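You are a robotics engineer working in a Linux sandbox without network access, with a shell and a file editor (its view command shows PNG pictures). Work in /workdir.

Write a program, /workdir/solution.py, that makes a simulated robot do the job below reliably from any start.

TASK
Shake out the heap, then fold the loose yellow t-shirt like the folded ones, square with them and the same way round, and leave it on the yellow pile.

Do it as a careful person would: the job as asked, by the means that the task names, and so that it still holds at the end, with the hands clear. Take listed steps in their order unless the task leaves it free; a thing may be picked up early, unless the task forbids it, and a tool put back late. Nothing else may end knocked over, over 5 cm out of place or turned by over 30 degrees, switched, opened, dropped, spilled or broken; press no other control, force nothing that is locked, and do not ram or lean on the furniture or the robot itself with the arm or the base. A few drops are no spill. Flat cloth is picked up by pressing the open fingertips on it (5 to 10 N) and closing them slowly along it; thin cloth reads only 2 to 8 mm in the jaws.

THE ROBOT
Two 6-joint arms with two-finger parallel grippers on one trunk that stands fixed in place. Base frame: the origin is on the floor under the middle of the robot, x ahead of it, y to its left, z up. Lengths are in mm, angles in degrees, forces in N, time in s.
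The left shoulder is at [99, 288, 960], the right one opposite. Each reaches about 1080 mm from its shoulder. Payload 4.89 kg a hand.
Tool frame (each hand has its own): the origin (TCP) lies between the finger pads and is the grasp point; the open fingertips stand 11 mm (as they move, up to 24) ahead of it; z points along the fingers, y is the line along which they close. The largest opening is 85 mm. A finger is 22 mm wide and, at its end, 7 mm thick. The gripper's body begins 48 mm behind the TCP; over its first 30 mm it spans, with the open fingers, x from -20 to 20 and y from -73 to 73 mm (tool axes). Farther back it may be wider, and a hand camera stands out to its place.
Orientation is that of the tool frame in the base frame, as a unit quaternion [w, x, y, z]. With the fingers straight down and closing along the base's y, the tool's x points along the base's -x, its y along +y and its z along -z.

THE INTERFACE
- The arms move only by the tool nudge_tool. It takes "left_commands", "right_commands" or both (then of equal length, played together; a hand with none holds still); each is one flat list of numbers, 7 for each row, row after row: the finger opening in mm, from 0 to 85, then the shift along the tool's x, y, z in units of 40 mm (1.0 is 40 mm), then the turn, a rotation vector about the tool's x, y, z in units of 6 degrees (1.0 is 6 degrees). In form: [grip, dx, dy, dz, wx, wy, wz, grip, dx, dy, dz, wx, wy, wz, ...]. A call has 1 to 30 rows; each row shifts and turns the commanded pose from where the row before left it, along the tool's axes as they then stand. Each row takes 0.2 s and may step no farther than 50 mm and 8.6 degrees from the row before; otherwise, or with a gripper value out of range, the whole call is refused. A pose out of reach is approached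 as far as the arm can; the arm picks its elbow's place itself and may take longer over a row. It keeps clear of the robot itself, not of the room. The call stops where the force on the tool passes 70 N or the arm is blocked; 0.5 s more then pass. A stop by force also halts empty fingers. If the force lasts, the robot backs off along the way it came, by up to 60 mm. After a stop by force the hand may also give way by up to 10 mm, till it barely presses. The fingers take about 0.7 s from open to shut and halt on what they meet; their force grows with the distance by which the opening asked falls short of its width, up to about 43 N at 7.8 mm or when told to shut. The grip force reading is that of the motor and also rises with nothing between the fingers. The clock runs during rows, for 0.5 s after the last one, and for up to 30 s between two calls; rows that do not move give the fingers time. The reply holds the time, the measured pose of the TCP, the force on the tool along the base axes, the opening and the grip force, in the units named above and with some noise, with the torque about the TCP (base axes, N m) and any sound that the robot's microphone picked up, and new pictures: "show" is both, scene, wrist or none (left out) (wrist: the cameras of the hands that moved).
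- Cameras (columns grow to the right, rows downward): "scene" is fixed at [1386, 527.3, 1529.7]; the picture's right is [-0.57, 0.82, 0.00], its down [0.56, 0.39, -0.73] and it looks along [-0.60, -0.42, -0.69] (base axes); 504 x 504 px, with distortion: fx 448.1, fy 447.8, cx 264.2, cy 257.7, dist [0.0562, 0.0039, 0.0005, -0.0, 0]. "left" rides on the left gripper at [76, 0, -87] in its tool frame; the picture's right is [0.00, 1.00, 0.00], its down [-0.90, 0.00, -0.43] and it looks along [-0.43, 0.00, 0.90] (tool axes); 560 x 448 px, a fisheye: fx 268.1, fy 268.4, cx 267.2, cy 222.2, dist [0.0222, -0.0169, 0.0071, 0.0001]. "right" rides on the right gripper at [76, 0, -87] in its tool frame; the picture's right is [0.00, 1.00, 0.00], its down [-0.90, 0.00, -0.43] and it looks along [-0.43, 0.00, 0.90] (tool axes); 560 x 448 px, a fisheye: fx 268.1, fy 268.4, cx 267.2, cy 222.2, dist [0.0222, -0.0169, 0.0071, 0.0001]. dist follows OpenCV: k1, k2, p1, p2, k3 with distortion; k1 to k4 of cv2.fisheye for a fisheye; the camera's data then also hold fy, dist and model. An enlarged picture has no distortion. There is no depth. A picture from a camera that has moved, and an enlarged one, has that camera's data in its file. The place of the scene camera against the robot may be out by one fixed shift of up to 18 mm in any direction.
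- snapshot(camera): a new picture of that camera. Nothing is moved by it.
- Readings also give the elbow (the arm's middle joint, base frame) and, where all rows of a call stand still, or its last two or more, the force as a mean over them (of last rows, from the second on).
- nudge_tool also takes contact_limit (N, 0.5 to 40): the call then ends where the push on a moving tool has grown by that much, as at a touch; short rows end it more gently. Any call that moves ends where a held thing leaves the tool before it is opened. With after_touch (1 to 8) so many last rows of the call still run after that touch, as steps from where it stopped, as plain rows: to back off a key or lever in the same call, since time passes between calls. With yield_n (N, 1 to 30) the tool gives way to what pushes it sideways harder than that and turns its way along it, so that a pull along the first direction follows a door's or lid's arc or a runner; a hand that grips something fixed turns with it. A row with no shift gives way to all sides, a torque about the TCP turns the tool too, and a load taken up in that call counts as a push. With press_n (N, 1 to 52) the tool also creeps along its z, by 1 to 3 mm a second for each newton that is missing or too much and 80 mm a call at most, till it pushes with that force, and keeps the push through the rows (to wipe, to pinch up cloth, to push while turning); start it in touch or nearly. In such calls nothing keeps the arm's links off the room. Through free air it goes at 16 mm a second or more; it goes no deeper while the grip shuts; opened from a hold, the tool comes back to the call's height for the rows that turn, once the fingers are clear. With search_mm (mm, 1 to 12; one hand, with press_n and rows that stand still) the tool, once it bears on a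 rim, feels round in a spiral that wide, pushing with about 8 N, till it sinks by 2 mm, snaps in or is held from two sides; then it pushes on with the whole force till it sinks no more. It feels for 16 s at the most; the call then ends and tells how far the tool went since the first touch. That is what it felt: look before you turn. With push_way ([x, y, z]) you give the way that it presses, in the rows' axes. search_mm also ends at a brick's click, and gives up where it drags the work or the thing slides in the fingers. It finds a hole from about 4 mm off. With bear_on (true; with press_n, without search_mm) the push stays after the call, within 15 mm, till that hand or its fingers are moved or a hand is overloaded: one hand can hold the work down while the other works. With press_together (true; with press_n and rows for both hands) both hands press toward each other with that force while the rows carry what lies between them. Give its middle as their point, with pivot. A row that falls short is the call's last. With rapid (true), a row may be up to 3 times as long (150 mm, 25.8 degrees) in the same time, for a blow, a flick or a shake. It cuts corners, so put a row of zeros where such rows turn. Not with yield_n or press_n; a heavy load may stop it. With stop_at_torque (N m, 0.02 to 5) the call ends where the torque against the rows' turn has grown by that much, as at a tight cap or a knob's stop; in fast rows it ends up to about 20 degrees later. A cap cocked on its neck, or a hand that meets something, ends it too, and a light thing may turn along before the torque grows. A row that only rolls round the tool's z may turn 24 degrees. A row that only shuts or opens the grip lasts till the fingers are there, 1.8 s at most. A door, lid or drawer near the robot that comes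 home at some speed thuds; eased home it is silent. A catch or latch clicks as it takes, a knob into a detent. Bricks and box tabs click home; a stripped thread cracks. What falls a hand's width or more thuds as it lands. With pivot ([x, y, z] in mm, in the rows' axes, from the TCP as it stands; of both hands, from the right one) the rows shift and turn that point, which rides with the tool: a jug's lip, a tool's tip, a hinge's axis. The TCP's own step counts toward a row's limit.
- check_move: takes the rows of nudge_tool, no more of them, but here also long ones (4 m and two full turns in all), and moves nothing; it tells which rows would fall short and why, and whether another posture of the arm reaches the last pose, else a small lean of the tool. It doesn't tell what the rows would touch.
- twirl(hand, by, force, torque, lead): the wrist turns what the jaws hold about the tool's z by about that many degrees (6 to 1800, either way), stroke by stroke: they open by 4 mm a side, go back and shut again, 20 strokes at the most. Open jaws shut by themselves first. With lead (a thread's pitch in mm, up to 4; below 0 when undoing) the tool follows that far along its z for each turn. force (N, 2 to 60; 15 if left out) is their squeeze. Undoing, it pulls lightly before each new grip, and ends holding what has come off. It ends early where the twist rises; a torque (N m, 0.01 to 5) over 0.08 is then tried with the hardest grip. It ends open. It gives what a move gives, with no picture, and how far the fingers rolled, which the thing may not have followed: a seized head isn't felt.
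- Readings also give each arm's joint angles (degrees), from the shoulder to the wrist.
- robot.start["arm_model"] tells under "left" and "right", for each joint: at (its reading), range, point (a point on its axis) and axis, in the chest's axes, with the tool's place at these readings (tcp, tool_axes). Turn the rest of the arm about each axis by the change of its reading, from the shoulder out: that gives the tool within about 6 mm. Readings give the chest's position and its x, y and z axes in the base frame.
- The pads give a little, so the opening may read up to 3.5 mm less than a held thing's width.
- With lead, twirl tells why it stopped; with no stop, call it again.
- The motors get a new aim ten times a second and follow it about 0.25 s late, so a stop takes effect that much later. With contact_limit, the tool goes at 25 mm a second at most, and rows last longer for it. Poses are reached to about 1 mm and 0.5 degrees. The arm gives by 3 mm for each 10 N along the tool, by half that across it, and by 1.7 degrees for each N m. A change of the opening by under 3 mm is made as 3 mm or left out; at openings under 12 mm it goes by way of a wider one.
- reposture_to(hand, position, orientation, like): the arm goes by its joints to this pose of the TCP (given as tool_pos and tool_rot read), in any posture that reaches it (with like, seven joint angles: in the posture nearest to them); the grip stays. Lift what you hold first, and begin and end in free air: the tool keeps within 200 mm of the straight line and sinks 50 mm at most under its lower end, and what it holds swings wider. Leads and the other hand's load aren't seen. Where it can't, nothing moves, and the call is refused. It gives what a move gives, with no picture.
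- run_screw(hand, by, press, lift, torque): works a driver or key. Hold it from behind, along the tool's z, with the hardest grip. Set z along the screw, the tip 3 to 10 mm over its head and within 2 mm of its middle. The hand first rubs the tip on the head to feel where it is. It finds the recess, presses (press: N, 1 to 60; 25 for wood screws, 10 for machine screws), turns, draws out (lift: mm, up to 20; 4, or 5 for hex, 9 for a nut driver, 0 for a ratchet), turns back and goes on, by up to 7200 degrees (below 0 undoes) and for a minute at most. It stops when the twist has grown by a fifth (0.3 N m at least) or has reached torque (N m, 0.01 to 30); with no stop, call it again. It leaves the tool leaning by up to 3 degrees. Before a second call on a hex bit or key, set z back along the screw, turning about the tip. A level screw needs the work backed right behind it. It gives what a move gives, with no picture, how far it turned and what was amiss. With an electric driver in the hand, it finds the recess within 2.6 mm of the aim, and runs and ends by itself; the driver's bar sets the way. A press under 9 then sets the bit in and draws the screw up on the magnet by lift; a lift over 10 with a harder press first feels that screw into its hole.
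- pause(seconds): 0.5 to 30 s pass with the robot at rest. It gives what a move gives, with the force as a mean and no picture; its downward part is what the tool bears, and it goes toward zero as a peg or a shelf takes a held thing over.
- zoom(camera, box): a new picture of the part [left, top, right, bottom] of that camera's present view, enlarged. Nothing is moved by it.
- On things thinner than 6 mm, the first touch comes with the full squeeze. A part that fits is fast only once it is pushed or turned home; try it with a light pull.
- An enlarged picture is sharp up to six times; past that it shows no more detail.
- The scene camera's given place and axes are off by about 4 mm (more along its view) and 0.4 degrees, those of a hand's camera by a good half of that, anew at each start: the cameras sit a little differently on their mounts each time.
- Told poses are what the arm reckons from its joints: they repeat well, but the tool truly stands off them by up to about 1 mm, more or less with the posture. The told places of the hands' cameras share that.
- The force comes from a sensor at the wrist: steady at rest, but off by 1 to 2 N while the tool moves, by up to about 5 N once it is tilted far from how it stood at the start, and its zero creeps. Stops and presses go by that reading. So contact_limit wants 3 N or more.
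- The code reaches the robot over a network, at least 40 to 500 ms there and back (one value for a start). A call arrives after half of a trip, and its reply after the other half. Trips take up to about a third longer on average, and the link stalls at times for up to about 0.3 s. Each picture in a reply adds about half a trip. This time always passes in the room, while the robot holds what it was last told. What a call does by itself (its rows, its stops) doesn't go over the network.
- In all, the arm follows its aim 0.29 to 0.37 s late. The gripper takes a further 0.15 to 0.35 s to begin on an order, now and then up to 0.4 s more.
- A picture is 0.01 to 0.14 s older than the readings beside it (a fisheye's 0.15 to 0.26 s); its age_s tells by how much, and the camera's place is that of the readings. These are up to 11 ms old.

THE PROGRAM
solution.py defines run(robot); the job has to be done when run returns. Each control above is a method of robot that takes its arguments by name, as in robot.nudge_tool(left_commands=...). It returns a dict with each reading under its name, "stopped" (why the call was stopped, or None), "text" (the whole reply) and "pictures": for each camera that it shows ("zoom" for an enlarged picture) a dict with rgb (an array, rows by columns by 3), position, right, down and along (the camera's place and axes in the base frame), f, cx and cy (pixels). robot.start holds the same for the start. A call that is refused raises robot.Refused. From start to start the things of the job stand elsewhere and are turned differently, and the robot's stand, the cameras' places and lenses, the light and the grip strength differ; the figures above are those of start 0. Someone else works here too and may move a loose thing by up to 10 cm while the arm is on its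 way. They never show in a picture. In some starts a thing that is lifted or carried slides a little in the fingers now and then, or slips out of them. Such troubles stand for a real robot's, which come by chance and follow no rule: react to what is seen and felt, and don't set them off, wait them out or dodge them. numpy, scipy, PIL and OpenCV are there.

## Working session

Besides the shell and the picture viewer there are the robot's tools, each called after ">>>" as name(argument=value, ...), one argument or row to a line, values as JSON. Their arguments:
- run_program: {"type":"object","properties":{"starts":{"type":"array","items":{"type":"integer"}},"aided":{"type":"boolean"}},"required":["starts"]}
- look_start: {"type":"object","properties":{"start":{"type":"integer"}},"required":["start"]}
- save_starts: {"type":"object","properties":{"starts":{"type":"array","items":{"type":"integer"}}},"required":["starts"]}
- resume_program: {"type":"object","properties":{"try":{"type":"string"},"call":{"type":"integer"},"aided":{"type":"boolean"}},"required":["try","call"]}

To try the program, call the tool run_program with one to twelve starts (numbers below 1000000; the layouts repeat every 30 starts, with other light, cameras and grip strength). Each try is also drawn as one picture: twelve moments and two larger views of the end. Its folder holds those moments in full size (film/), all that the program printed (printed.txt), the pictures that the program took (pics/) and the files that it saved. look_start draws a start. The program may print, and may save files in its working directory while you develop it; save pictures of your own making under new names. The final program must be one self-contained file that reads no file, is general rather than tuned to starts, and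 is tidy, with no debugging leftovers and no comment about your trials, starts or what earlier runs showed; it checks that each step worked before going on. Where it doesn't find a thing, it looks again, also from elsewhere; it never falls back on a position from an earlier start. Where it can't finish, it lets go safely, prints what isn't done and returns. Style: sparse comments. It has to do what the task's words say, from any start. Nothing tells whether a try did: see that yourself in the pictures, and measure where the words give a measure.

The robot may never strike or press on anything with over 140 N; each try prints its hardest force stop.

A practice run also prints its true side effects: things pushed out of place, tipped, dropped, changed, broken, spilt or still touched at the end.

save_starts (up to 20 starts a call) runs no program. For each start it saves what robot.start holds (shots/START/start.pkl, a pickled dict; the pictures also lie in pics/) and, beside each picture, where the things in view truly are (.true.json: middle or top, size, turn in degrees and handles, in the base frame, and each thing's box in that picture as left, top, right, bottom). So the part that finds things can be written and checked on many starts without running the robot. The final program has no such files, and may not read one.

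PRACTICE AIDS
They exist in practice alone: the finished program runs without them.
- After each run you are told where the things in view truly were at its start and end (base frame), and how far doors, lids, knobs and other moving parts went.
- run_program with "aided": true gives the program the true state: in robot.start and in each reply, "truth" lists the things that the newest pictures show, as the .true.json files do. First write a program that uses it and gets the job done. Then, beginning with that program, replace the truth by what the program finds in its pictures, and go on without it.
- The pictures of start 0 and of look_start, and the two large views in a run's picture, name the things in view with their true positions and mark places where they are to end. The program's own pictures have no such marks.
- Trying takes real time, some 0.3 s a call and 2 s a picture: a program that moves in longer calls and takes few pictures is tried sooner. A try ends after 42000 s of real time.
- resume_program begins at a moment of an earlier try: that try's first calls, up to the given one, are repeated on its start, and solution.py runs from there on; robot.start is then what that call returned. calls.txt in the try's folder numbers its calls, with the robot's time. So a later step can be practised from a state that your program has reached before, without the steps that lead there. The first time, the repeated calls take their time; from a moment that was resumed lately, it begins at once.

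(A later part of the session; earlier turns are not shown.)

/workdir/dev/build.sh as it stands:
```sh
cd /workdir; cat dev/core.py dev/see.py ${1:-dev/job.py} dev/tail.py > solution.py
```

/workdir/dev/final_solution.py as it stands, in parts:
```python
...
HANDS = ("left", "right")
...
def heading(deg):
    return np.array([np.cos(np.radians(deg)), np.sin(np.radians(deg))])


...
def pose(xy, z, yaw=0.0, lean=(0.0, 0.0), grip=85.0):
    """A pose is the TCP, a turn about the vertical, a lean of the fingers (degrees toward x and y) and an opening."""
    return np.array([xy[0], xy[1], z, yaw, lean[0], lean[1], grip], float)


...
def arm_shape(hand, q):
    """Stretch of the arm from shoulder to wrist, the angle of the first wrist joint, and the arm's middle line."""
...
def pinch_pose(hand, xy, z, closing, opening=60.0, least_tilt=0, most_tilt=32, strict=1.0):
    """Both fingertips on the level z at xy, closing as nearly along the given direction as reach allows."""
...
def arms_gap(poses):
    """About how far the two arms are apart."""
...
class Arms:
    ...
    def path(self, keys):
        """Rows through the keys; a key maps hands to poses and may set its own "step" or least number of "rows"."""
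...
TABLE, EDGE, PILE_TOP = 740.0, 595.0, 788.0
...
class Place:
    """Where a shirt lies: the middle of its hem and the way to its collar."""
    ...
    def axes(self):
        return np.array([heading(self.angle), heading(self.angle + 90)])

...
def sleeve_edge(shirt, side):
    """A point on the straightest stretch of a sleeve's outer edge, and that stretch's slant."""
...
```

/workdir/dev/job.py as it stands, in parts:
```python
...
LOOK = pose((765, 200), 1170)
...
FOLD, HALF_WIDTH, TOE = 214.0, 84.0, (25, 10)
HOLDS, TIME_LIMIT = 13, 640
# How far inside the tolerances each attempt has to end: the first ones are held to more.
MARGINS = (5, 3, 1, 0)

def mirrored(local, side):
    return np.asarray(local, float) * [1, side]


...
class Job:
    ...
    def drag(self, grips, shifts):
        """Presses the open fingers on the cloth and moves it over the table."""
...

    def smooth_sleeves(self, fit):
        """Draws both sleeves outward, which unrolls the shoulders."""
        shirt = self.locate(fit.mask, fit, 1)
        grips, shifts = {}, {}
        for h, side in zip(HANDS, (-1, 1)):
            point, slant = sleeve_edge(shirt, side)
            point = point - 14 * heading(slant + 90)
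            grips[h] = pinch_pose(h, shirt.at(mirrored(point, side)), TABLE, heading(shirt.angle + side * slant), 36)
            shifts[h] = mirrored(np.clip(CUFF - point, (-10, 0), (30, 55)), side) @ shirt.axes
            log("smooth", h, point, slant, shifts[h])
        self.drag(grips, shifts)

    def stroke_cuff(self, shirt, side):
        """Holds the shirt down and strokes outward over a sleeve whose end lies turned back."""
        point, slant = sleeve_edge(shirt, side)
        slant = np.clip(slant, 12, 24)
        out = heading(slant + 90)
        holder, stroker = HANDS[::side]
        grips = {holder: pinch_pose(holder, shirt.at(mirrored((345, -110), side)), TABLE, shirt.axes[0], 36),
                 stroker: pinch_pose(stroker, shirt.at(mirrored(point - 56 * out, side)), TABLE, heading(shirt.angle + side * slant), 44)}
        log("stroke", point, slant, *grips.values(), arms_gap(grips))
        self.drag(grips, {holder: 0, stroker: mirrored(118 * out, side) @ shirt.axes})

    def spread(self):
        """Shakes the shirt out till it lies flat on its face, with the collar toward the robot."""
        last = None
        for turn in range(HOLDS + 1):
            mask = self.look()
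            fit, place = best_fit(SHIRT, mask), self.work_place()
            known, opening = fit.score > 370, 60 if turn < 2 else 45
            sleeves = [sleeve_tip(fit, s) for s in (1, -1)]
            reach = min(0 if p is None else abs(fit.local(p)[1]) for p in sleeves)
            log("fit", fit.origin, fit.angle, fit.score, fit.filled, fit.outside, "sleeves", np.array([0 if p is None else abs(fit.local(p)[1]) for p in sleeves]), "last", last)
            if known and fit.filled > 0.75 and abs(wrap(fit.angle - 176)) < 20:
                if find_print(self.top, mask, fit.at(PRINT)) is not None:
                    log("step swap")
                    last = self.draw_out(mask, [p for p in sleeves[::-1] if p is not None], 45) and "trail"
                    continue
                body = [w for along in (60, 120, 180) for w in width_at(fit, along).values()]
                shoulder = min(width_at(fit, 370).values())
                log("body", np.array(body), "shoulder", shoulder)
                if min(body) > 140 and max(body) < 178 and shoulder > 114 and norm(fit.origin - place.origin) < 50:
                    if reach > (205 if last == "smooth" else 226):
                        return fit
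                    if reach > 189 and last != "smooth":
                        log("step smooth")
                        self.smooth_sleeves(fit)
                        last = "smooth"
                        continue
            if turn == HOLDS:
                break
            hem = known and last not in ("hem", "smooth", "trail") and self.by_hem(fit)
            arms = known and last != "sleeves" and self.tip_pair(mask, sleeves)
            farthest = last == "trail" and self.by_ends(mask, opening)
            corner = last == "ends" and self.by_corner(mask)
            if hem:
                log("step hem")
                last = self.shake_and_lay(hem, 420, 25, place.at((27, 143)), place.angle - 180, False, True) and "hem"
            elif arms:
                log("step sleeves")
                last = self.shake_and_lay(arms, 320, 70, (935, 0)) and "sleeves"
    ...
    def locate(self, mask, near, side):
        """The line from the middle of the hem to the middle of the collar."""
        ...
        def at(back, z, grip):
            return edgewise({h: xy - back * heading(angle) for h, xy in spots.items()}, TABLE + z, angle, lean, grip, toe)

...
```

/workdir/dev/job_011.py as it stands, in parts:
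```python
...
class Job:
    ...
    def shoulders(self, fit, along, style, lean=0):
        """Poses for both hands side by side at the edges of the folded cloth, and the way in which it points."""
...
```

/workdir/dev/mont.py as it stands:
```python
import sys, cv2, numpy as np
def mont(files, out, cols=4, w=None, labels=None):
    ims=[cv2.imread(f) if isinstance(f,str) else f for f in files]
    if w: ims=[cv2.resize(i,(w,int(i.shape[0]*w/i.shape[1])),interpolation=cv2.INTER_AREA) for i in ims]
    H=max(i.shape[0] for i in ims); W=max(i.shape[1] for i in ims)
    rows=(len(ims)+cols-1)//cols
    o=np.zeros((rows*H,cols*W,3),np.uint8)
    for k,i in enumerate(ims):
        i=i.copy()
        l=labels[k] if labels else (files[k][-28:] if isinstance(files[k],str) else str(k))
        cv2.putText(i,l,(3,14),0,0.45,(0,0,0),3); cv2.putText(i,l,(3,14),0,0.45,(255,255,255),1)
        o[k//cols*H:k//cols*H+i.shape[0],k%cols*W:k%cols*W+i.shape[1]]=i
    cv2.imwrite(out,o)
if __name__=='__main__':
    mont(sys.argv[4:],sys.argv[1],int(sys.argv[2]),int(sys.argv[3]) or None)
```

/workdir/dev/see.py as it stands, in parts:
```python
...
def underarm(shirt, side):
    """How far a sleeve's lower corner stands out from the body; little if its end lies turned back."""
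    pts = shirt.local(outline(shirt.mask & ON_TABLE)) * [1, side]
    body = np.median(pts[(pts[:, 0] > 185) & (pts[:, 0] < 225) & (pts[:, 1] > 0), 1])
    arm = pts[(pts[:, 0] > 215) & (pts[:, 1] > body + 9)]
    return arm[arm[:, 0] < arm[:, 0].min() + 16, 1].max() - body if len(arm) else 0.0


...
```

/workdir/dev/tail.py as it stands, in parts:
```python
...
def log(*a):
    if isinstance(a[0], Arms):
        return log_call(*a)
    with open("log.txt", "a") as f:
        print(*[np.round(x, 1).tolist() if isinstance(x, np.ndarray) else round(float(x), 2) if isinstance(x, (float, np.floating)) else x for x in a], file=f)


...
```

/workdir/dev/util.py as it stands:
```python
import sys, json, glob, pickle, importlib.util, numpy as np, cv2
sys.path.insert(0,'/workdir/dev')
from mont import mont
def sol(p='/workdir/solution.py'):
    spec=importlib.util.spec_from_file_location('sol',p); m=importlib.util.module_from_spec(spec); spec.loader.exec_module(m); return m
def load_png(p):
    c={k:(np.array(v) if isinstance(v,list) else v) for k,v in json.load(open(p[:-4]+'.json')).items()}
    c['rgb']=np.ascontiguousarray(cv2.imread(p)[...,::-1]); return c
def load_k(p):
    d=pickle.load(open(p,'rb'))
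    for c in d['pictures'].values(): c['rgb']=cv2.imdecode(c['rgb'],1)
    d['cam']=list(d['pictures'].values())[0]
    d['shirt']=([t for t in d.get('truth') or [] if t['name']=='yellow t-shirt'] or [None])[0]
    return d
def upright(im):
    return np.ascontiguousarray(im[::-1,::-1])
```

View /workdir/view/x.png

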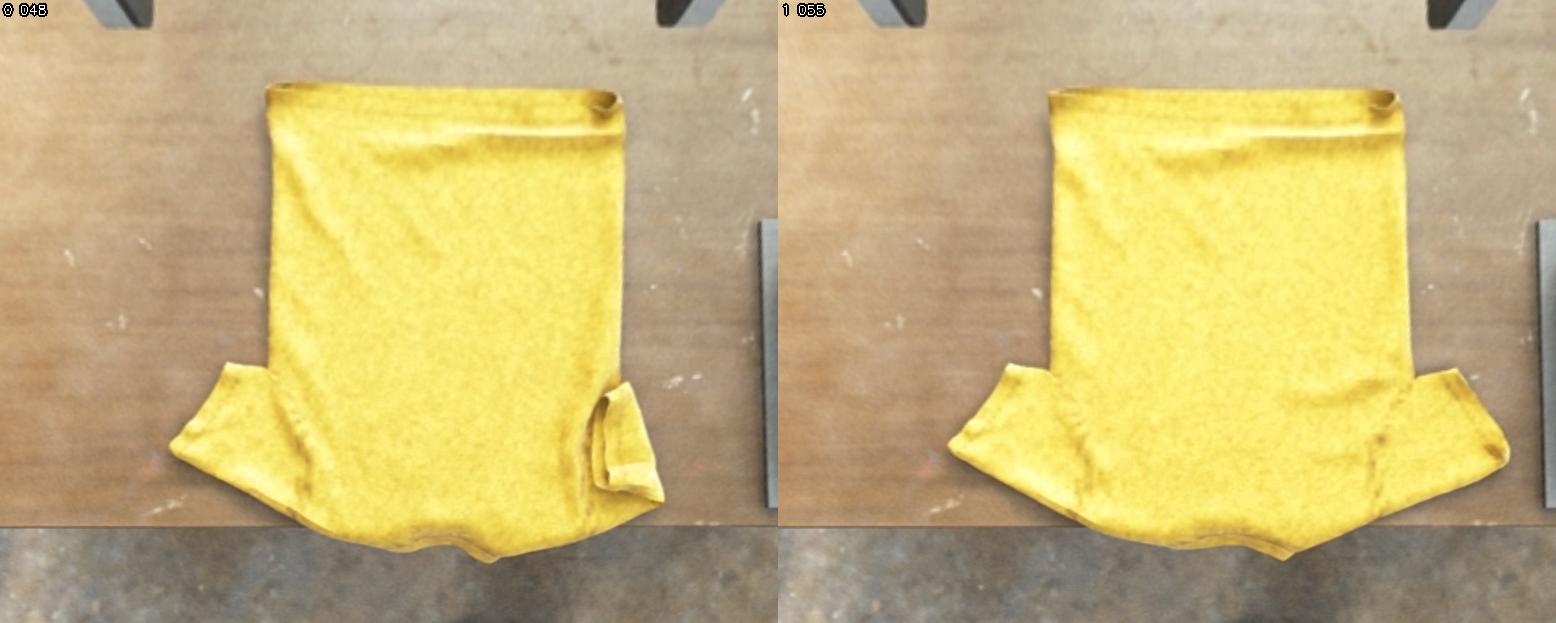

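```bash
cd /workdir; python - <<'EOF'
s=open('/workdir/dev/job.py').read()
a=s.index('    def stroke_cuff'); b=s.index('    def spread(self)')
s=s[:a]+'''    def stroke_cuff(self, shirt, side):
        """Holds the shirt down and strokes outward over a sleeve whose end lies turned back."""
        point, slant = sleeve_edge(shirt, side)
        slant = np.clip(slant, 12, 24)
        out = heading(slant + 90)
        start = point - 56 * out
        holder, stroker = HANDS[::side]
        grips = {holder: pinch_pose(holder, shirt.at(mirrored((338, -110), side)), TABLE, shirt.axes[0], 36),
                 stroker: pinch_pose(stroker, shirt.at(mirrored(start, side)), TABLE, heading(shirt.angle + side * slant), 44)}
        log("stroke", side, point, slant, *grips.values())
        self.drag(grips, {holder: 0, stroker: mirrored((242 - start[1]) / out[1] * out, side) @ shirt.axes})

'''+s[b:]
s=s.replace('''        last = None
        for turn in range(HOLDS + 1):''','''        last, stroked = None, []
        for turn in range(HOLDS + 1):''')
s=s.replace('''                    if reach > (205 if last == "smooth" else 226):
                        return fit
''','''                    shirt = self.locate(mask, fit, 1)
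                    cuffs = [s for s in (1, -1) if s not in stroked and underarm(shirt, s) < 33]
                    log("underarm", np.array([underarm(shirt, s) for s in (1, -1)]))
                    if cuffs:
                        self.stroke_cuff(shirt, cuffs[0])
                        stroked.append(cuffs[0])
                        continue
                    if reach > (205 if last == "smooth" else 226):
                        return fit
''')
s=s.replace('''                        self.smooth_sleeves(fit)
''','''                        self.smooth_sleeves(shirt)
''')
s=s.replace('''    def smooth_sleeves(self, fit):
        """Draws both sleeves outward, which unrolls the shoulders."""
        shirt = self.locate(fit.mask, fit, 1)
''','''    def smooth_sleeves(self, shirt):
        """Draws both sleeves outward, which unrolls the shoulders."""
''')
s=s.replace('''            if turn == HOLDS:
                break
''','''            if turn == HOLDS:
                break
            stroked = []
''')
s=s.replace('HOLDS, TIME_LIMIT = 13, 640','HOLDS, TIME_LIMIT = 20, 800').replace('MARGINS = (5, 3, 1, 0)','MARGINS = (5, 3, 1, 0, 0)')
open('/workdir/dev/job.py','w').write(s)
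EOF
diff dev/job_021.py dev/job.py; python dev/final.py
cat > dev/c4.py <<'EOF'
import sys, pickle
sys.path.insert(0,'/workdir/dev')
from util import *
S=sol('/workdir/dev/final_solution.py')
items=pickle.load(open('/tmp/sleeves.pkl','rb'))
class A(S.Arms):
    def __init__(s): s.at={'left':S.LOOK.copy(),'right':S.pose((769,-240),1080)}; s.gaps=[]; s.n=0; s.bend=[]
    def go(s,*keys,**o):
        rows=s.path(keys); s.gaps+=[S.arms_gap(r) for r in rows]; s.n+=len(rows); s.at=dict(rows[-1])
        s.bend+=[S.arm_shape(h,r[h])[:2] for r in rows for h in S.HANDS]
for k,it in enumerate(items):
    d=it['d']; sh=S.Place(d['origin'],d['angle']); sh.mask=np.unpackbits(d['mask'])[:420*660].reshape(420,660)>0
    u=S.underarm(sh,it['side'])
    if u>=33: continue
    J=S.Job.__new__(S.Job); J.arms=A(); J.next=[]
    J.stroke_cuff(sh,it['side']); end=dict(J.arms.at)
    J.arms.go(*J.next,{'left':S.LOOK,'right':S.pose((769,-240),1080)})
    b=np.array(J.arms.bend)
    print(k,d['run'],d['i'],it['side'],'u %.0f gap %.0f rows %d'%(u,min(J.arms.gaps),J.arms.n),*[np.round(end[h][:6]).astype(int).tolist() for h in S.HANDS],b.min(0).round(),b.max(0).round())
EOF
python dev/c4.py
```

```text
11c11
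< HOLDS, TIME_LIMIT = 13, 640
---
> HOLDS, TIME_LIMIT = 20, 800
13c13
< MARGINS = (5, 3, 1, 0)
---
> MARGINS = (5, 3, 1, 0, 0)
301c301
<     def smooth_sleeves(self, fit):
---
>     def smooth_sleeves(self, shirt):
303d302
<         shirt = self.locate(fit.mask, fit, 1)
312a312,323
>     def stroke_cuff(self, shirt, side):
>         """Holds the shirt down and strokes outward over a sleeve whose end lies turned back."""
>         point, slant = sleeve_edge(shirt, side)
>         slant = np.clip(slant, 12, 24)
>         out = heading(slant + 90)
>         start = point - 56 * out
>         holder, stroker = HANDS[::side]
>         grips = {holder: pinch_pose(holder, shirt.at(mirrored((338, -110), side)), TABLE, shirt.axes[0], 36),
>                  stroker: pinch_pose(stroker, shirt.at(mirrored(start, side)), TABLE, heading(shirt.angle + side * slant), 44)}
>         log("stroke", side, point, slant, *grips.values())
>         self.drag(grips, {holder: 0, stroker: mirrored((242 - start[1]) / out[1] * out, side) @ shirt.axes})
> 
315c326
<         last = None
---
>         last, stroked = None, []
331a343,349
>                     shirt = self.locate(mask, fit, 1)
>                     cuffs = [s for s in (1, -1) if s not in stroked and underarm(shirt, s) < 33]
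>                     log("underarm", np.array([underarm(shirt, s) for s in (1, -1)]))
>                     if cuffs:
>                         self.stroke_cuff(shirt, cuffs[0])
>                         stroked.append(cuffs[0])
>                         continue
336c354
<                         self.smooth_sleeves(fit)
---
>                         self.smooth_sleeves(shirt)
340a359
>             stroked = []
1100 lines; long: []
1 017_start1 3 -1 u 16 gap 84 rows 37 [739, 436, 763, 65, 0, 0] [647, 94, 764, 81, 0, 0] [525.  74.] [773. 138.]
9 017_start2 3 -1 u 15 gap 74 rows 40 [716, 415, 763, 75, 0, 0] [658, 66, 764, 87, 0, 0] [524.  74.] [773. 138.]
16 017_start6 4 1 u 14 gap 99 rows 45 [653, 250, 764, -90, 0, 0] [697, -102, 763, 102, 0, 0] [505.  74.] [773. 140.]
21 017_start8 3 -1 u 24 gap 108 rows 38 [725, 416, 763, 62, 0, 0] [658, 68, 764, 86, 0, 0] [512.  74.] [773. 139.]
32 018_start3 3 1 u 31 gap 131 rows 43 [667, 293, 764, -91, 0, 0] [700, -60, 763, 101, 0, 0] [508.  74.] [773. 139.]
39 018_start6 4 -1 u 19 gap 93 rows 39 [742, 389, 763, 65, 0, 0] [666, 38, 764, 89, 0, 0] [535.  74.] [773. 137.]
68 019_start3 3 1 u 22 gap 138 rows 42 [675, 313, 764, -93, 0, 0] [698, -40, 763, 107, 0, 0] [513.  74.] [773. 139.]
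70 019_start3 4 1 u 30 gap 172 rows 41 [656, 321, 764, -92, 0, 0] [691, -32, 763, 112, 0, 0] [492.  74.] [773. 141.]
73 019_start4 5 -1 u 17 gap 98 rows 38 [721, 405, 763, 67, 0, 0] [664, 56, 764, 87, 0, 0] [518.  74.] [773. 138.]
89 020_start0 5 -1 u 21 gap 96 rows 39 [718, 441, 763, 67, 0, 0] [661, 91, 764, 87, 0, 0] [509.  74.] [773. 139.]
91 020_start0 6 -1 u 27 gap 114 rows 37 [713, 466, 763, 60, 0, 0] [637, 120, 764, 84, 0, 0] [494.  74.] [773. 141.]
93 020_start0 7 -1 u 25 gap 118 rows 37 [707, 466, 763, 60, 0, 0] [637, 120, 764, 84, 0, 0] [489.  74.] [773. 141.]
101 020_start1 12 -1 u 24 gap 113 rows 38 [710, 402, 763, 63, 0, 0] [653, 53, 764, 87, 0, 0] [502.  74.] [773. 140.]
112 020_start12 12 1 u 19 gap 140 rows 42 [673, 281, 764, -94, 0, 0] [687, -73, 763, 106, 0, 0] [517.  74.] [773. 138.]
114 020_start12 13 1 u 25 gap 148 rows 44 [631, 254, 764, -91, 0, 0] [672, -99, 763, 113, 0, 0] [482.  74.] [773. 142.]
116 020_start12 14 1 u 25 gap 148 rows 44 [630, 254, 764, -91, 0, 0] [673, -99, 763, 113, 0, 0] [481.  74.] [773. 142.]
124 020_start16 9 1 u 16 gap 114 rows 44 [670, 267, 764, -91, 0, 0] [699, -85, 763, 101, 0, 0] [516.  74.] [773. 139.]
126 020_start16 10 1 u 24 gap 154 rows 43 [637, 255, 764, -90, 0, 0] [673, -97, 763, 114, 0, 0] [487.  74.] [773. 141.]
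128 020_start16 11 1 u 24 gap 155 rows 43 [637, 256, 764, -90, 0, 0] [672, -96, 763, 114, 0, 0] [487.  74.] [773. 141.]
134 020_start19 21 1 u 16 gap 125 rows 43 [667, 316, 764, -90, 0, 0] [709, -36, 763, 106, 0, 0] [504.  74.] [773. 140.]
136 020_start19 22 1 u 21 gap 135 rows 44 [662, 309, 764, -88, 0, 0] [712, -41, 763, 112, 0, 0] [500.  74.] [773. 140.]
138 020_start19 23 1 u 24 gap 133 rows 45 [661, 308, 764, -88, 0, 0] [714, -42, 763, 112, 0, 0] [499.  74.] [773. 140.]
185 021_start20 15 -1 u 22 gap 103 rows 38 [719, 411, 763, 65, 0, 0] [652, 63, 764, 85, 0, 0] [512.  74.] [773. 139.]
187 021_start20 16 -1 u 29 gap 120 rows 37 [685, 416, 763, 63, 0, 0] [627, 67, 764, 87, 0, 0] [477.  74.] [773. 142.]
189 021_start20 17 -1 u 28 gap 120 rows 37 [684, 416, 763, 62, 0, 0] [627, 67, 764, 86, 0, 0] [476.  74.] [773. 142.]
190 021_start20 31 1 u 20 gap 135 rows 42 [652, 271, 764, -92, 0, 0] [679, -82, 763, 108, 0, 0] [498.  74.] [773. 140.]
192 021_start20 32 1 u 21 gap 140 rows 44 [627, 272, 764, -92, 0, 0] [656, -81, 763, 112, 0, 0] [473.  74.] [773. 142.]
194 021_start20 33 1 u 19 gap 138 rows 44 [626, 272, 764, -92, 0, 0] [658, -82, 763, 112, 0, 0] [472.  74.] [773. 142.]
200 021_start22 4 1 u 27 gap 145 rows 44 [675, 338, 764, -94, 0, 0] [700, -16, 763, 110, 0, 0] [508.  74.] [773. 139.]
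207 021_start23 10 -1 u 29 gap 78 rows 39 [725, 410, 763, 75, 0, 0] [664, 61, 764, 87, 0, 0] [533.  74.] [773. 137.]
232 021_start28 4 1 u 14 gap 117 rows 44 [655, 265, 764, -90, 0, 0] [695, -87, 763, 102, 0, 0] [502.  74.] [773. 140.]
234 021_start28 5 1 u 23 gap 140 rows 44 [641, 257, 764, -90, 0, 0] [684, -95, 763, 110, 0, 0] [491.  74.] [773. 141.]
236 021_start28 6 1 u 24 gap 140 rows 44 [641, 256, 764, -90, 0, 0] [682, -95, 763, 110, 0, 0] [491.  74.] [773. 141.]
238 021_start28 16 1 u 15 gap 138 rows 44 [669, 254, 764, -89, 0, 0] [708, -98, 763, 111, 0, 0] [519.  74.] [773. 138.]
240 021_start28 17 1 u 21 gap 147 rows 46 [662, 231, 764, -87, 0, 0] [720, -118, 763, 117, 0, 0] [519.  74.] [773. 138.]
242 021_start28 18 1 u 21 gap 148 rows 46 [662, 232, 764, -87, 0, 0] [720, -117, 763, 117, 0, 0] [519.  74.] [773. 138.]
252 021_start47 5 1 u 33 gap 132 rows 40 [676, 276, 764, -93, 0, 0] [696, -78, 763, 99, 0, 0] [521.  74.] [773. 138.]
255 021_start47 7 -1 u 30 gap 82 rows 39 [730, 422, 763, 73, 0, 0] [660, 75, 764, 85, 0, 0] [533.  74.] [773. 137.]
```

```bash
cd /workdir; sh dev/build.sh; python dev/replay.py 020 16 2>&1 | tail -12; python dev/final.py; cp dev/final_solution.py solution.py; cp solution.py dev/final_023.py; cp dev/job.py dev/job_023.py; cp dev/see.py dev/see_023.py; grep -n "log(" solution.py; python -c "import solution"
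```

```text
underarm [23.9, 54.1]
shirt [1004.8, 162.5] -177.6 fit [979.0, 126.1] 178.29 476.18 hem 22.46 [[123, 125], [121, 132], [117, 140], [108, 223], [109, 183]]
SETBACK a sleeve was not found
WARN t=232.7 below surface left [598. 203. 734.]
WARN t=232.7 below surface right [604.  59. 734.]
Setback: the size does not match the pile's
Setback: a sleeve was not found
Setback: a sleeve was not found
Setback: a sleeve was not found
Setback: a sleeve was not found
Not done: the shirt is not folded and on the pile.
sim 345 s, 100 calls
1100 lines; long: []
```

>>> run_program(
  starts=[31,36,37,39,42,44,46,49,50,52,58,77],
  aided=false,
)

```text
start 31: the program ran to its end; ended at 161 s after 63 calls; force stops 0; side effects: none; picture: runs/023_start31/film.png
truly, at the start (base frame, mm): yellow pile top [747.0, -98.0, 808.0], turned -82.0 degrees; yellow t-shirt middle [794.0, 331.0, 772.0], its own corners (two of the hem, then the upper outer ends) [[879.0, 346.0, 742.0], [802.0, 327.0, 741.0], [746.0, 429.0, 741.0], [851.0, 257.0, 741.0]], the middle of its top edge [704.0, 358.0, 742.0], 21% lying open; folded yellow t-shirt middle [759.0, -213.0, 777.0], turned -80.0 degrees; folded yellow t-shirt middle [770.0, -201.0, 756.0], turned -83.0 degrees; shirt board middle [763.0, -207.0, 743.0], turned -82.0 degrees
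truly, at the end (base frame, mm): yellow pile top [747.0, -98.0, 808.0], turned -82.0 degrees; yellow t-shirt middle [742.0, -213.0, 803.0], its own corners (two of the hem, then the upper outer ends) [[803.0, -184.0, 800.0], [824.0, -225.0, 793.0], [785.0, -221.0, 795.0], [739.0, -158.0, 809.0]], the middle of its top edge [853.0, -192.0, 789.0], 26% lying open; folded yellow t-shirt middle [759.0, -213.0, 777.0], turned -80.0 degrees; folded yellow t-shirt middle [770.0, -201.0, 756.0], turned -83.0 degrees; shirt board middle [763.0, -207.0, 743.0], turned -82.0 degrees

start 36: the program ran to its end; ended at 516 s after 195 calls; force stops 0; side effects: none; picture: runs/023_start36/film.png
truly, at the start (base frame, mm): yellow pile top [800.0, -196.0, 808.0], turned -75.0 degrees; yellow t-shirt middle [798.0, 326.0, 772.0], its own corners (two of the hem, then the upper outer ends) [[788.0, 283.0, 741.0], [769.0, 332.0, 742.0], [786.0, 439.0, 741.0], [852.0, 288.0, 741.0]], the middle of its top edge [800.0, 361.0, 783.0], 19% lying open
truly, at the end (base frame, mm): yellow pile top [800.0, -196.0, 808.0], turned -75.0 degrees; yellow t-shirt middle [811.0, -320.0, 801.0], its own corners (two of the hem, then the upper outer ends) [[871.0, -277.0, 797.0], [882.0, -334.0, 799.0], [878.0, -355.0, 805.0], [836.0, -242.0, 804.0]], the middle of its top edge [925.0, -279.0, 789.0], 28% lying open; folded yellow t-shirt middle [824.0, -308.0, 777.0], turned -74.0 degrees; folded yellow t-shirt middle [834.0, -297.0, 756.0], turned -76.0 degrees; shirt board middle [828.0, -302.0, 743.0], turned -75.0 degrees
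Setback: the collar does not lie in the middle

start 37: the program ran to its end; ended at 149 s after 58 calls; force stops 0; side effects: none; picture: runs/023_start37/film.png
truly, at the start (base frame, mm): yellow pile top [777.0, -160.0, 808.0], turned -64.0 degrees; yellow t-shirt middle [794.0, 331.0, 772.0], its own corners (two of the hem, then the upper outer ends) [[879.0, 346.0, 742.0], [802.0, 327.0, 741.0], [746.0, 429.0, 741.0], [851.0, 257.0, 741.0]], the middle of its top edge [704.0, 358.0, 742.0], 21% lying open
truly, at the end (base frame, mm): yellow pile top [777.0, -160.0, 808.0], turned -64.0 degrees; yellow t-shirt middle [815.0, -264.0, 801.0], its own corners (two of the hem, then the upper outer ends) [[872.0, -217.0, 801.0], [920.0, -263.0, 802.0], [844.0, -313.0, 803.0], [830.0, -197.0, 796.0]], the middle of its top edge [907.0, -205.0, 791.0], 28% lying open; folded yellow t-shirt middle [822.0, -266.0, 777.0], turned -63.0 degrees; folded yellow t-shirt middle [829.0, -261.0, 756.0], turned -65.0 degrees; shirt board middle [825.0, -259.0, 743.0], turned -64.0 degrees

start 39: the program ran to its end; ended at 714 s after 253 calls; force stops 0; side effects: none; picture: runs/023_start39/film.png
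truly, at the start (base frame, mm): yellow pile top [814.0, -112.0, 808.0], turned -83.0 degrees; yellow t-shirt middle [792.0, 354.0, 772.0], its own corners (two of the hem, then the upper outer ends) [[802.0, 397.0, 741.0], [821.0, 348.0, 742.0], [804.0, 241.0, 741.0], [738.0, 392.0, 741.0]], the middle of its top edge [790.0, 319.0, 783.0], 20% lying open
truly, at the end (base frame, mm): yellow pile top [814.0, -112.0, 808.0], turned -83.0 degrees; yellow t-shirt middle [817.0, -226.0, 801.0], its own corners (two of the hem, then the upper outer ends) [[899.0, -197.0, 796.0], [901.0, -237.0, 797.0], [873.0, -264.0, 799.0], [840.0, -173.0, 800.0]], the middle of its top edge [923.0, -204.0, 796.0], 26% lying open; folded yellow t-shirt middle [823.0, -226.0, 777.0], turned -82.0 degrees; folded yellow t-shirt middle [834.0, -216.0, 756.0], turned -84.0 degrees; shirt board middle [827.0, -221.0, 743.0], turned -83.0 degrees
Setback: the collar does not lie in the middle
Setback: the shirt would not lie flat

start 42: the program ran to its end; ended at 161 s after 63 calls; force stops 0; side effects: none; picture: runs/023_start42/film.png
truly, at the start (base frame, mm): yellow pile top [769.0, -183.0, 808.0], turned -73.0 degrees; yellow t-shirt middle [792.0, 354.0, 772.0], its own corners (two of the hem, then the upper outer ends) [[802.0, 397.0, 741.0], [821.0, 348.0, 742.0], [804.0, 241.0, 741.0], [738.0, 392.0, 741.0]], the middle of its top edge [790.0, 319.0, 783.0], 20% lying open; folded yellow t-shirt middle [798.0, -294.0, 777.0], turned -72.0 degrees; folded yellow t-shirt middle [807.0, -283.0, 756.0], turned -74.0 degrees; shirt board middle [801.0, -288.0, 743.0], turned -73.0 degrees
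truly, at the end (base frame, mm): yellow pile top [769.0, -183.0, 808.0], turned -73.0 degrees; yellow t-shirt middle [780.0, -296.0, 802.0], its own corners (two of the hem, then the upper outer ends) [[850.0, -229.0, 800.0], [843.0, -314.0, 799.0], [857.0, -327.0, 800.0], [785.0, -252.0, 808.0]], the middle of its top edge [895.0, -263.0, 789.0], 29% lying open; folded yellow t-shirt middle [798.0, -294.0, 777.0], turned -72.0 degrees; folded yellow t-shirt middle [807.0, -283.0, 756.0], turned -74.0 degrees; shirt board middle [801.0, -288.0, 743.0], turned -73.0 degrees

start 44: the program ran to its end; ended at 156 s after 58 calls; force stops 0; side effects: none; picture: runs/023_start44/film.png
truly, at the start (base frame, mm): yellow pile top [789.0, -183.0, 808.0], turned -93.0 degrees; yellow t-shirt middle [792.0, 354.0, 772.0], its own corners (two of the hem, then the upper outer ends) [[802.0, 397.0, 741.0], [821.0, 348.0, 742.0], [804.0, 241.0, 741.0], [738.0, 392.0, 741.0]], the middle of its top edge [790.0, 319.0, 783.0], 20% lying open; folded yellow t-shirt middle [779.0, -298.0, 777.0], turned -92.0 degrees; folded yellow t-shirt middle [789.0, -296.0, 756.0], turned -94.0 degrees; shirt board middle [784.0, -293.0, 743.0], turned -93.0 degrees
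truly, at the end (base frame, mm): yellow pile top [789.0, -183.0, 808.0], turned -93.0 degrees; yellow t-shirt middle [767.0, -302.0, 801.0], its own corners (two of the hem, then the upper outer ends) [[845.0, -311.0, 806.0], [819.0, -345.0, 800.0], [818.0, -360.0, 805.0], [823.0, -257.0, 797.0]], the middle of its top edge [885.0, -304.0, 789.0], 28% lying open; folded yellow t-shirt middle [778.0, -297.0, 777.0], turned -91.0 degrees; folded yellow t-shirt middle [788.0, -296.0, 756.0], turned -94.0 degrees; shirt board middle [784.0, -293.0, 743.0], turned -93.0 degrees

start 46: the program ran to its end; ended at 238 s after 93 calls; force stops 0; side effects: none; picture: runs/023_start46/film.png
truly, at the start (base frame, mm): yellow pile top [784.0, -146.0, 808.0], turned -75.0 degrees; yellow t-shirt middle [792.0, 354.0, 772.0], its own corners (two of the hem, then the upper outer ends) [[802.0, 397.0, 741.0], [821.0, 348.0, 742.0], [804.0, 241.0, 741.0], [738.0, 392.0, 741.0]], the middle of its top edge [790.0, 319.0, 783.0], 20% lying open
truly, at the end (base frame, mm): yellow pile top [784.0, -146.0, 808.0], turned -75.0 degrees; yellow t-shirt middle [794.0, -267.0, 803.0], its own corners (two of the hem, then the upper outer ends) [[861.0, -230.0, 806.0], [882.0, -260.0, 799.0], [812.0, -335.0, 808.0], [800.0, -187.0, 806.0]], the middle of its top edge [908.0, -245.0, 790.0], 26% lying open; folded yellow t-shirt middle [809.0, -258.0, 777.0], turned -74.0 degrees; folded yellow t-shirt middle [818.0, -246.0, 756.0], turned -76.0 degrees; shirt board middle [812.0, -252.0, 743.0], turned -75.0 degrees

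start 49: the program ran to its end; ended at 184 s after 64 calls; force stops 0; side effects: none; picture: runs/023_start49/film.png
truly, at the start (base frame, mm): yellow pile top [804.0, -81.0, 808.0], turned -101.0 degrees; yellow t-shirt middle [794.0, 331.0, 772.0], its own corners (two of the hem, then the upper outer ends) [[879.0, 346.0, 742.0], [802.0, 327.0, 741.0], [746.0, 429.0, 741.0], [851.0, 257.0, 741.0]], the middle of its top edge [704.0, 358.0, 742.0], 21% lying open
truly, at the end (base frame, mm): yellow pile top [804.0, -81.0, 808.0], turned -101.0 degrees; yellow t-shirt middle [761.0, -184.0, 801.0], its own corners (two of the hem, then the upper outer ends) [[828.0, -185.0, 801.0], [823.0, -234.0, 798.0], [816.0, -235.0, 799.0], [822.0, -137.0, 800.0]], the middle of its top edge [878.0, -203.0, 789.0], 28% lying open; folded yellow t-shirt middle [776.0, -193.0, 777.0], turned -100.0 degrees; folded yellow t-shirt middle [786.0, -195.0, 756.0], turned -103.0 degrees; shirt board middle [782.0, -189.0, 743.0], turned -101.0 degrees

start 50: the program ran to its end; ended at 217 s after 71 calls; force stops 0; side effects: none; picture: runs/023_start50/film.png
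truly, at the start (base frame, mm): yellow pile top [784.0, -130.0, 808.0], turned -83.0 degrees; yellow t-shirt middle [798.0, 326.0, 772.0], its own corners (two of the hem, then the upper outer ends) [[788.0, 283.0, 741.0], [769.0, 332.0, 742.0], [786.0, 439.0, 741.0], [852.0, 288.0, 741.0]], the middle of its top edge [800.0, 361.0, 783.0], 19% lying open; folded yellow t-shirt middle [794.0, -245.0, 777.0], turned -81.0 degrees; folded yellow t-shirt middle [805.0, -234.0, 756.0], turned -84.0 degrees; shirt board middle [798.0, -239.0, 743.0], turned -83.0 degrees
truly, at the end (base frame, mm): yellow pile top [784.0, -130.0, 808.0], turned -83.0 degrees; yellow t-shirt middle [794.0, -250.0, 801.0], its own corners (two of the hem, then the upper outer ends) [[874.0, -215.0, 807.0], [865.0, -235.0, 800.0], [862.0, -310.0, 803.0], [832.0, -178.0, 798.0]], the middle of its top edge [903.0, -238.0, 789.0], 27% lying open; folded yellow t-shirt middle [794.0, -245.0, 777.0], turned -81.0 degrees; folded yellow t-shirt middle [805.0, -234.0, 756.0], turned -84.0 degrees; shirt board middle [798.0, -239.0, 743.0], turned -83.0 degrees

start 52: the program ran to its end; ended at 163 s after 64 calls; force stops 0; side effects: none; picture: runs/023_start52/film.png
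truly, at the start (base frame, mm): yellow pile top [810.0, -83.0, 808.0], turned -103.0 degrees; yellow t-shirt middle [794.0, 331.0, 772.0], its own corners (two of the hem, then the upper outer ends) [[879.0, 346.0, 742.0], [802.0, 327.0, 741.0], [746.0, 429.0, 741.0], [851.0, 257.0, 741.0]], the middle of its top edge [704.0, 358.0, 742.0], 21% lying open; folded yellow t-shirt middle [779.0, -194.0, 777.0], turned -101.0 degrees; folded yellow t-shirt middle [789.0, -195.0, 756.0], turned -104.0 degrees; shirt board middle [785.0, -190.0, 743.0], turned -103.0 degrees
truly, at the end (base frame, mm): yellow pile top [810.0, -83.0, 808.0], turned -103.0 degrees; yellow t-shirt middle [778.0, -190.0, 801.0], its own corners (two of the hem, then the upper outer ends) [[857.0, -185.0, 799.0], [845.0, -239.0, 797.0], [817.0, -237.0, 799.0], [837.0, -135.0, 797.0]], the middle of its top edge [893.0, -213.0, 787.0], 28% lying open; folded yellow t-shirt middle [779.0, -194.0, 777.0], turned -101.0 degrees; folded yellow t-shirt middle [789.0, -195.0, 756.0], turned -104.0 degrees; shirt board middle [785.0, -190.0, 743.0], turned -103.0 degrees

start 58: the program ran to its end; ended at 203 s after 76 calls; force stops 0; side effects: none; picture: runs/023_start58/film.png
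truly, at the start (base frame, mm): yellow pile top [743.0, -127.0, 808.0], turned -89.0 degrees; yellow t-shirt middle [796.0, 349.0, 772.0], its own corners (two of the hem, then the upper outer ends) [[711.0, 334.0, 742.0], [788.0, 353.0, 741.0], [844.0, 251.0, 741.0], [739.0, 423.0, 741.0]], the middle of its top edge [886.0, 322.0, 742.0], 20% lying open
truly, at the end (base frame, mm): yellow pile top [743.0, -127.0, 808.0], turned -89.0 degrees; yellow t-shirt middle [727.0, -242.0, 801.0], its own corners (two of the hem, then the upper outer ends) [[801.0, -231.0, 796.0], [792.0, -269.0, 800.0], [771.0, -310.0, 798.0], [792.0, -189.0, 798.0]], the middle of its top edge [844.0, -236.0, 789.0], 28% lying open; folded yellow t-shirt middle [740.0, -241.0, 777.0], turned -87.0 degrees; folded yellow t-shirt middle [751.0, -236.0, 756.0], turned -90.0 degrees; shirt board middle [745.0, -236.0, 743.0], turned -89.0 degrees

start 77: the program ran to its end; ended at 391 s after 131 calls; force stops 0; side effects: none; picture: runs/023_start77/film.png
truly, at the start (base frame, mm): yellow pile top [840.0, -179.0, 808.0], turned -104.0 degrees; yellow t-shirt middle [796.0, 349.0, 772.0], its own corners (two of the hem, then the upper outer ends) [[711.0, 334.0, 742.0], [788.0, 353.0, 741.0], [844.0, 251.0, 741.0], [739.0, 423.0, 741.0]], the middle of its top edge [886.0, 322.0, 742.0], 20% lying open
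truly, at the end (base frame, mm): yellow pile top [841.0, -180.0, 808.0], turned -104.0 degrees; yellow t-shirt middle [810.0, -293.0, 803.0], its own corners (two of the hem, then the upper outer ends) [[906.0, -296.0, 796.0], [883.0, -351.0, 794.0], [852.0, -338.0, 796.0], [868.0, -243.0, 808.0]], the middle of its top edge [916.0, -321.0, 791.0], 27% lying open; folded yellow t-shirt middle [822.0, -298.0, 777.0], turned -105.0 degrees; folded yellow t-shirt middle [829.0, -295.0, 756.0], turned -107.0 degrees; shirt board middle [813.0, -286.0, 743.0], turned -104.0 degrees
```

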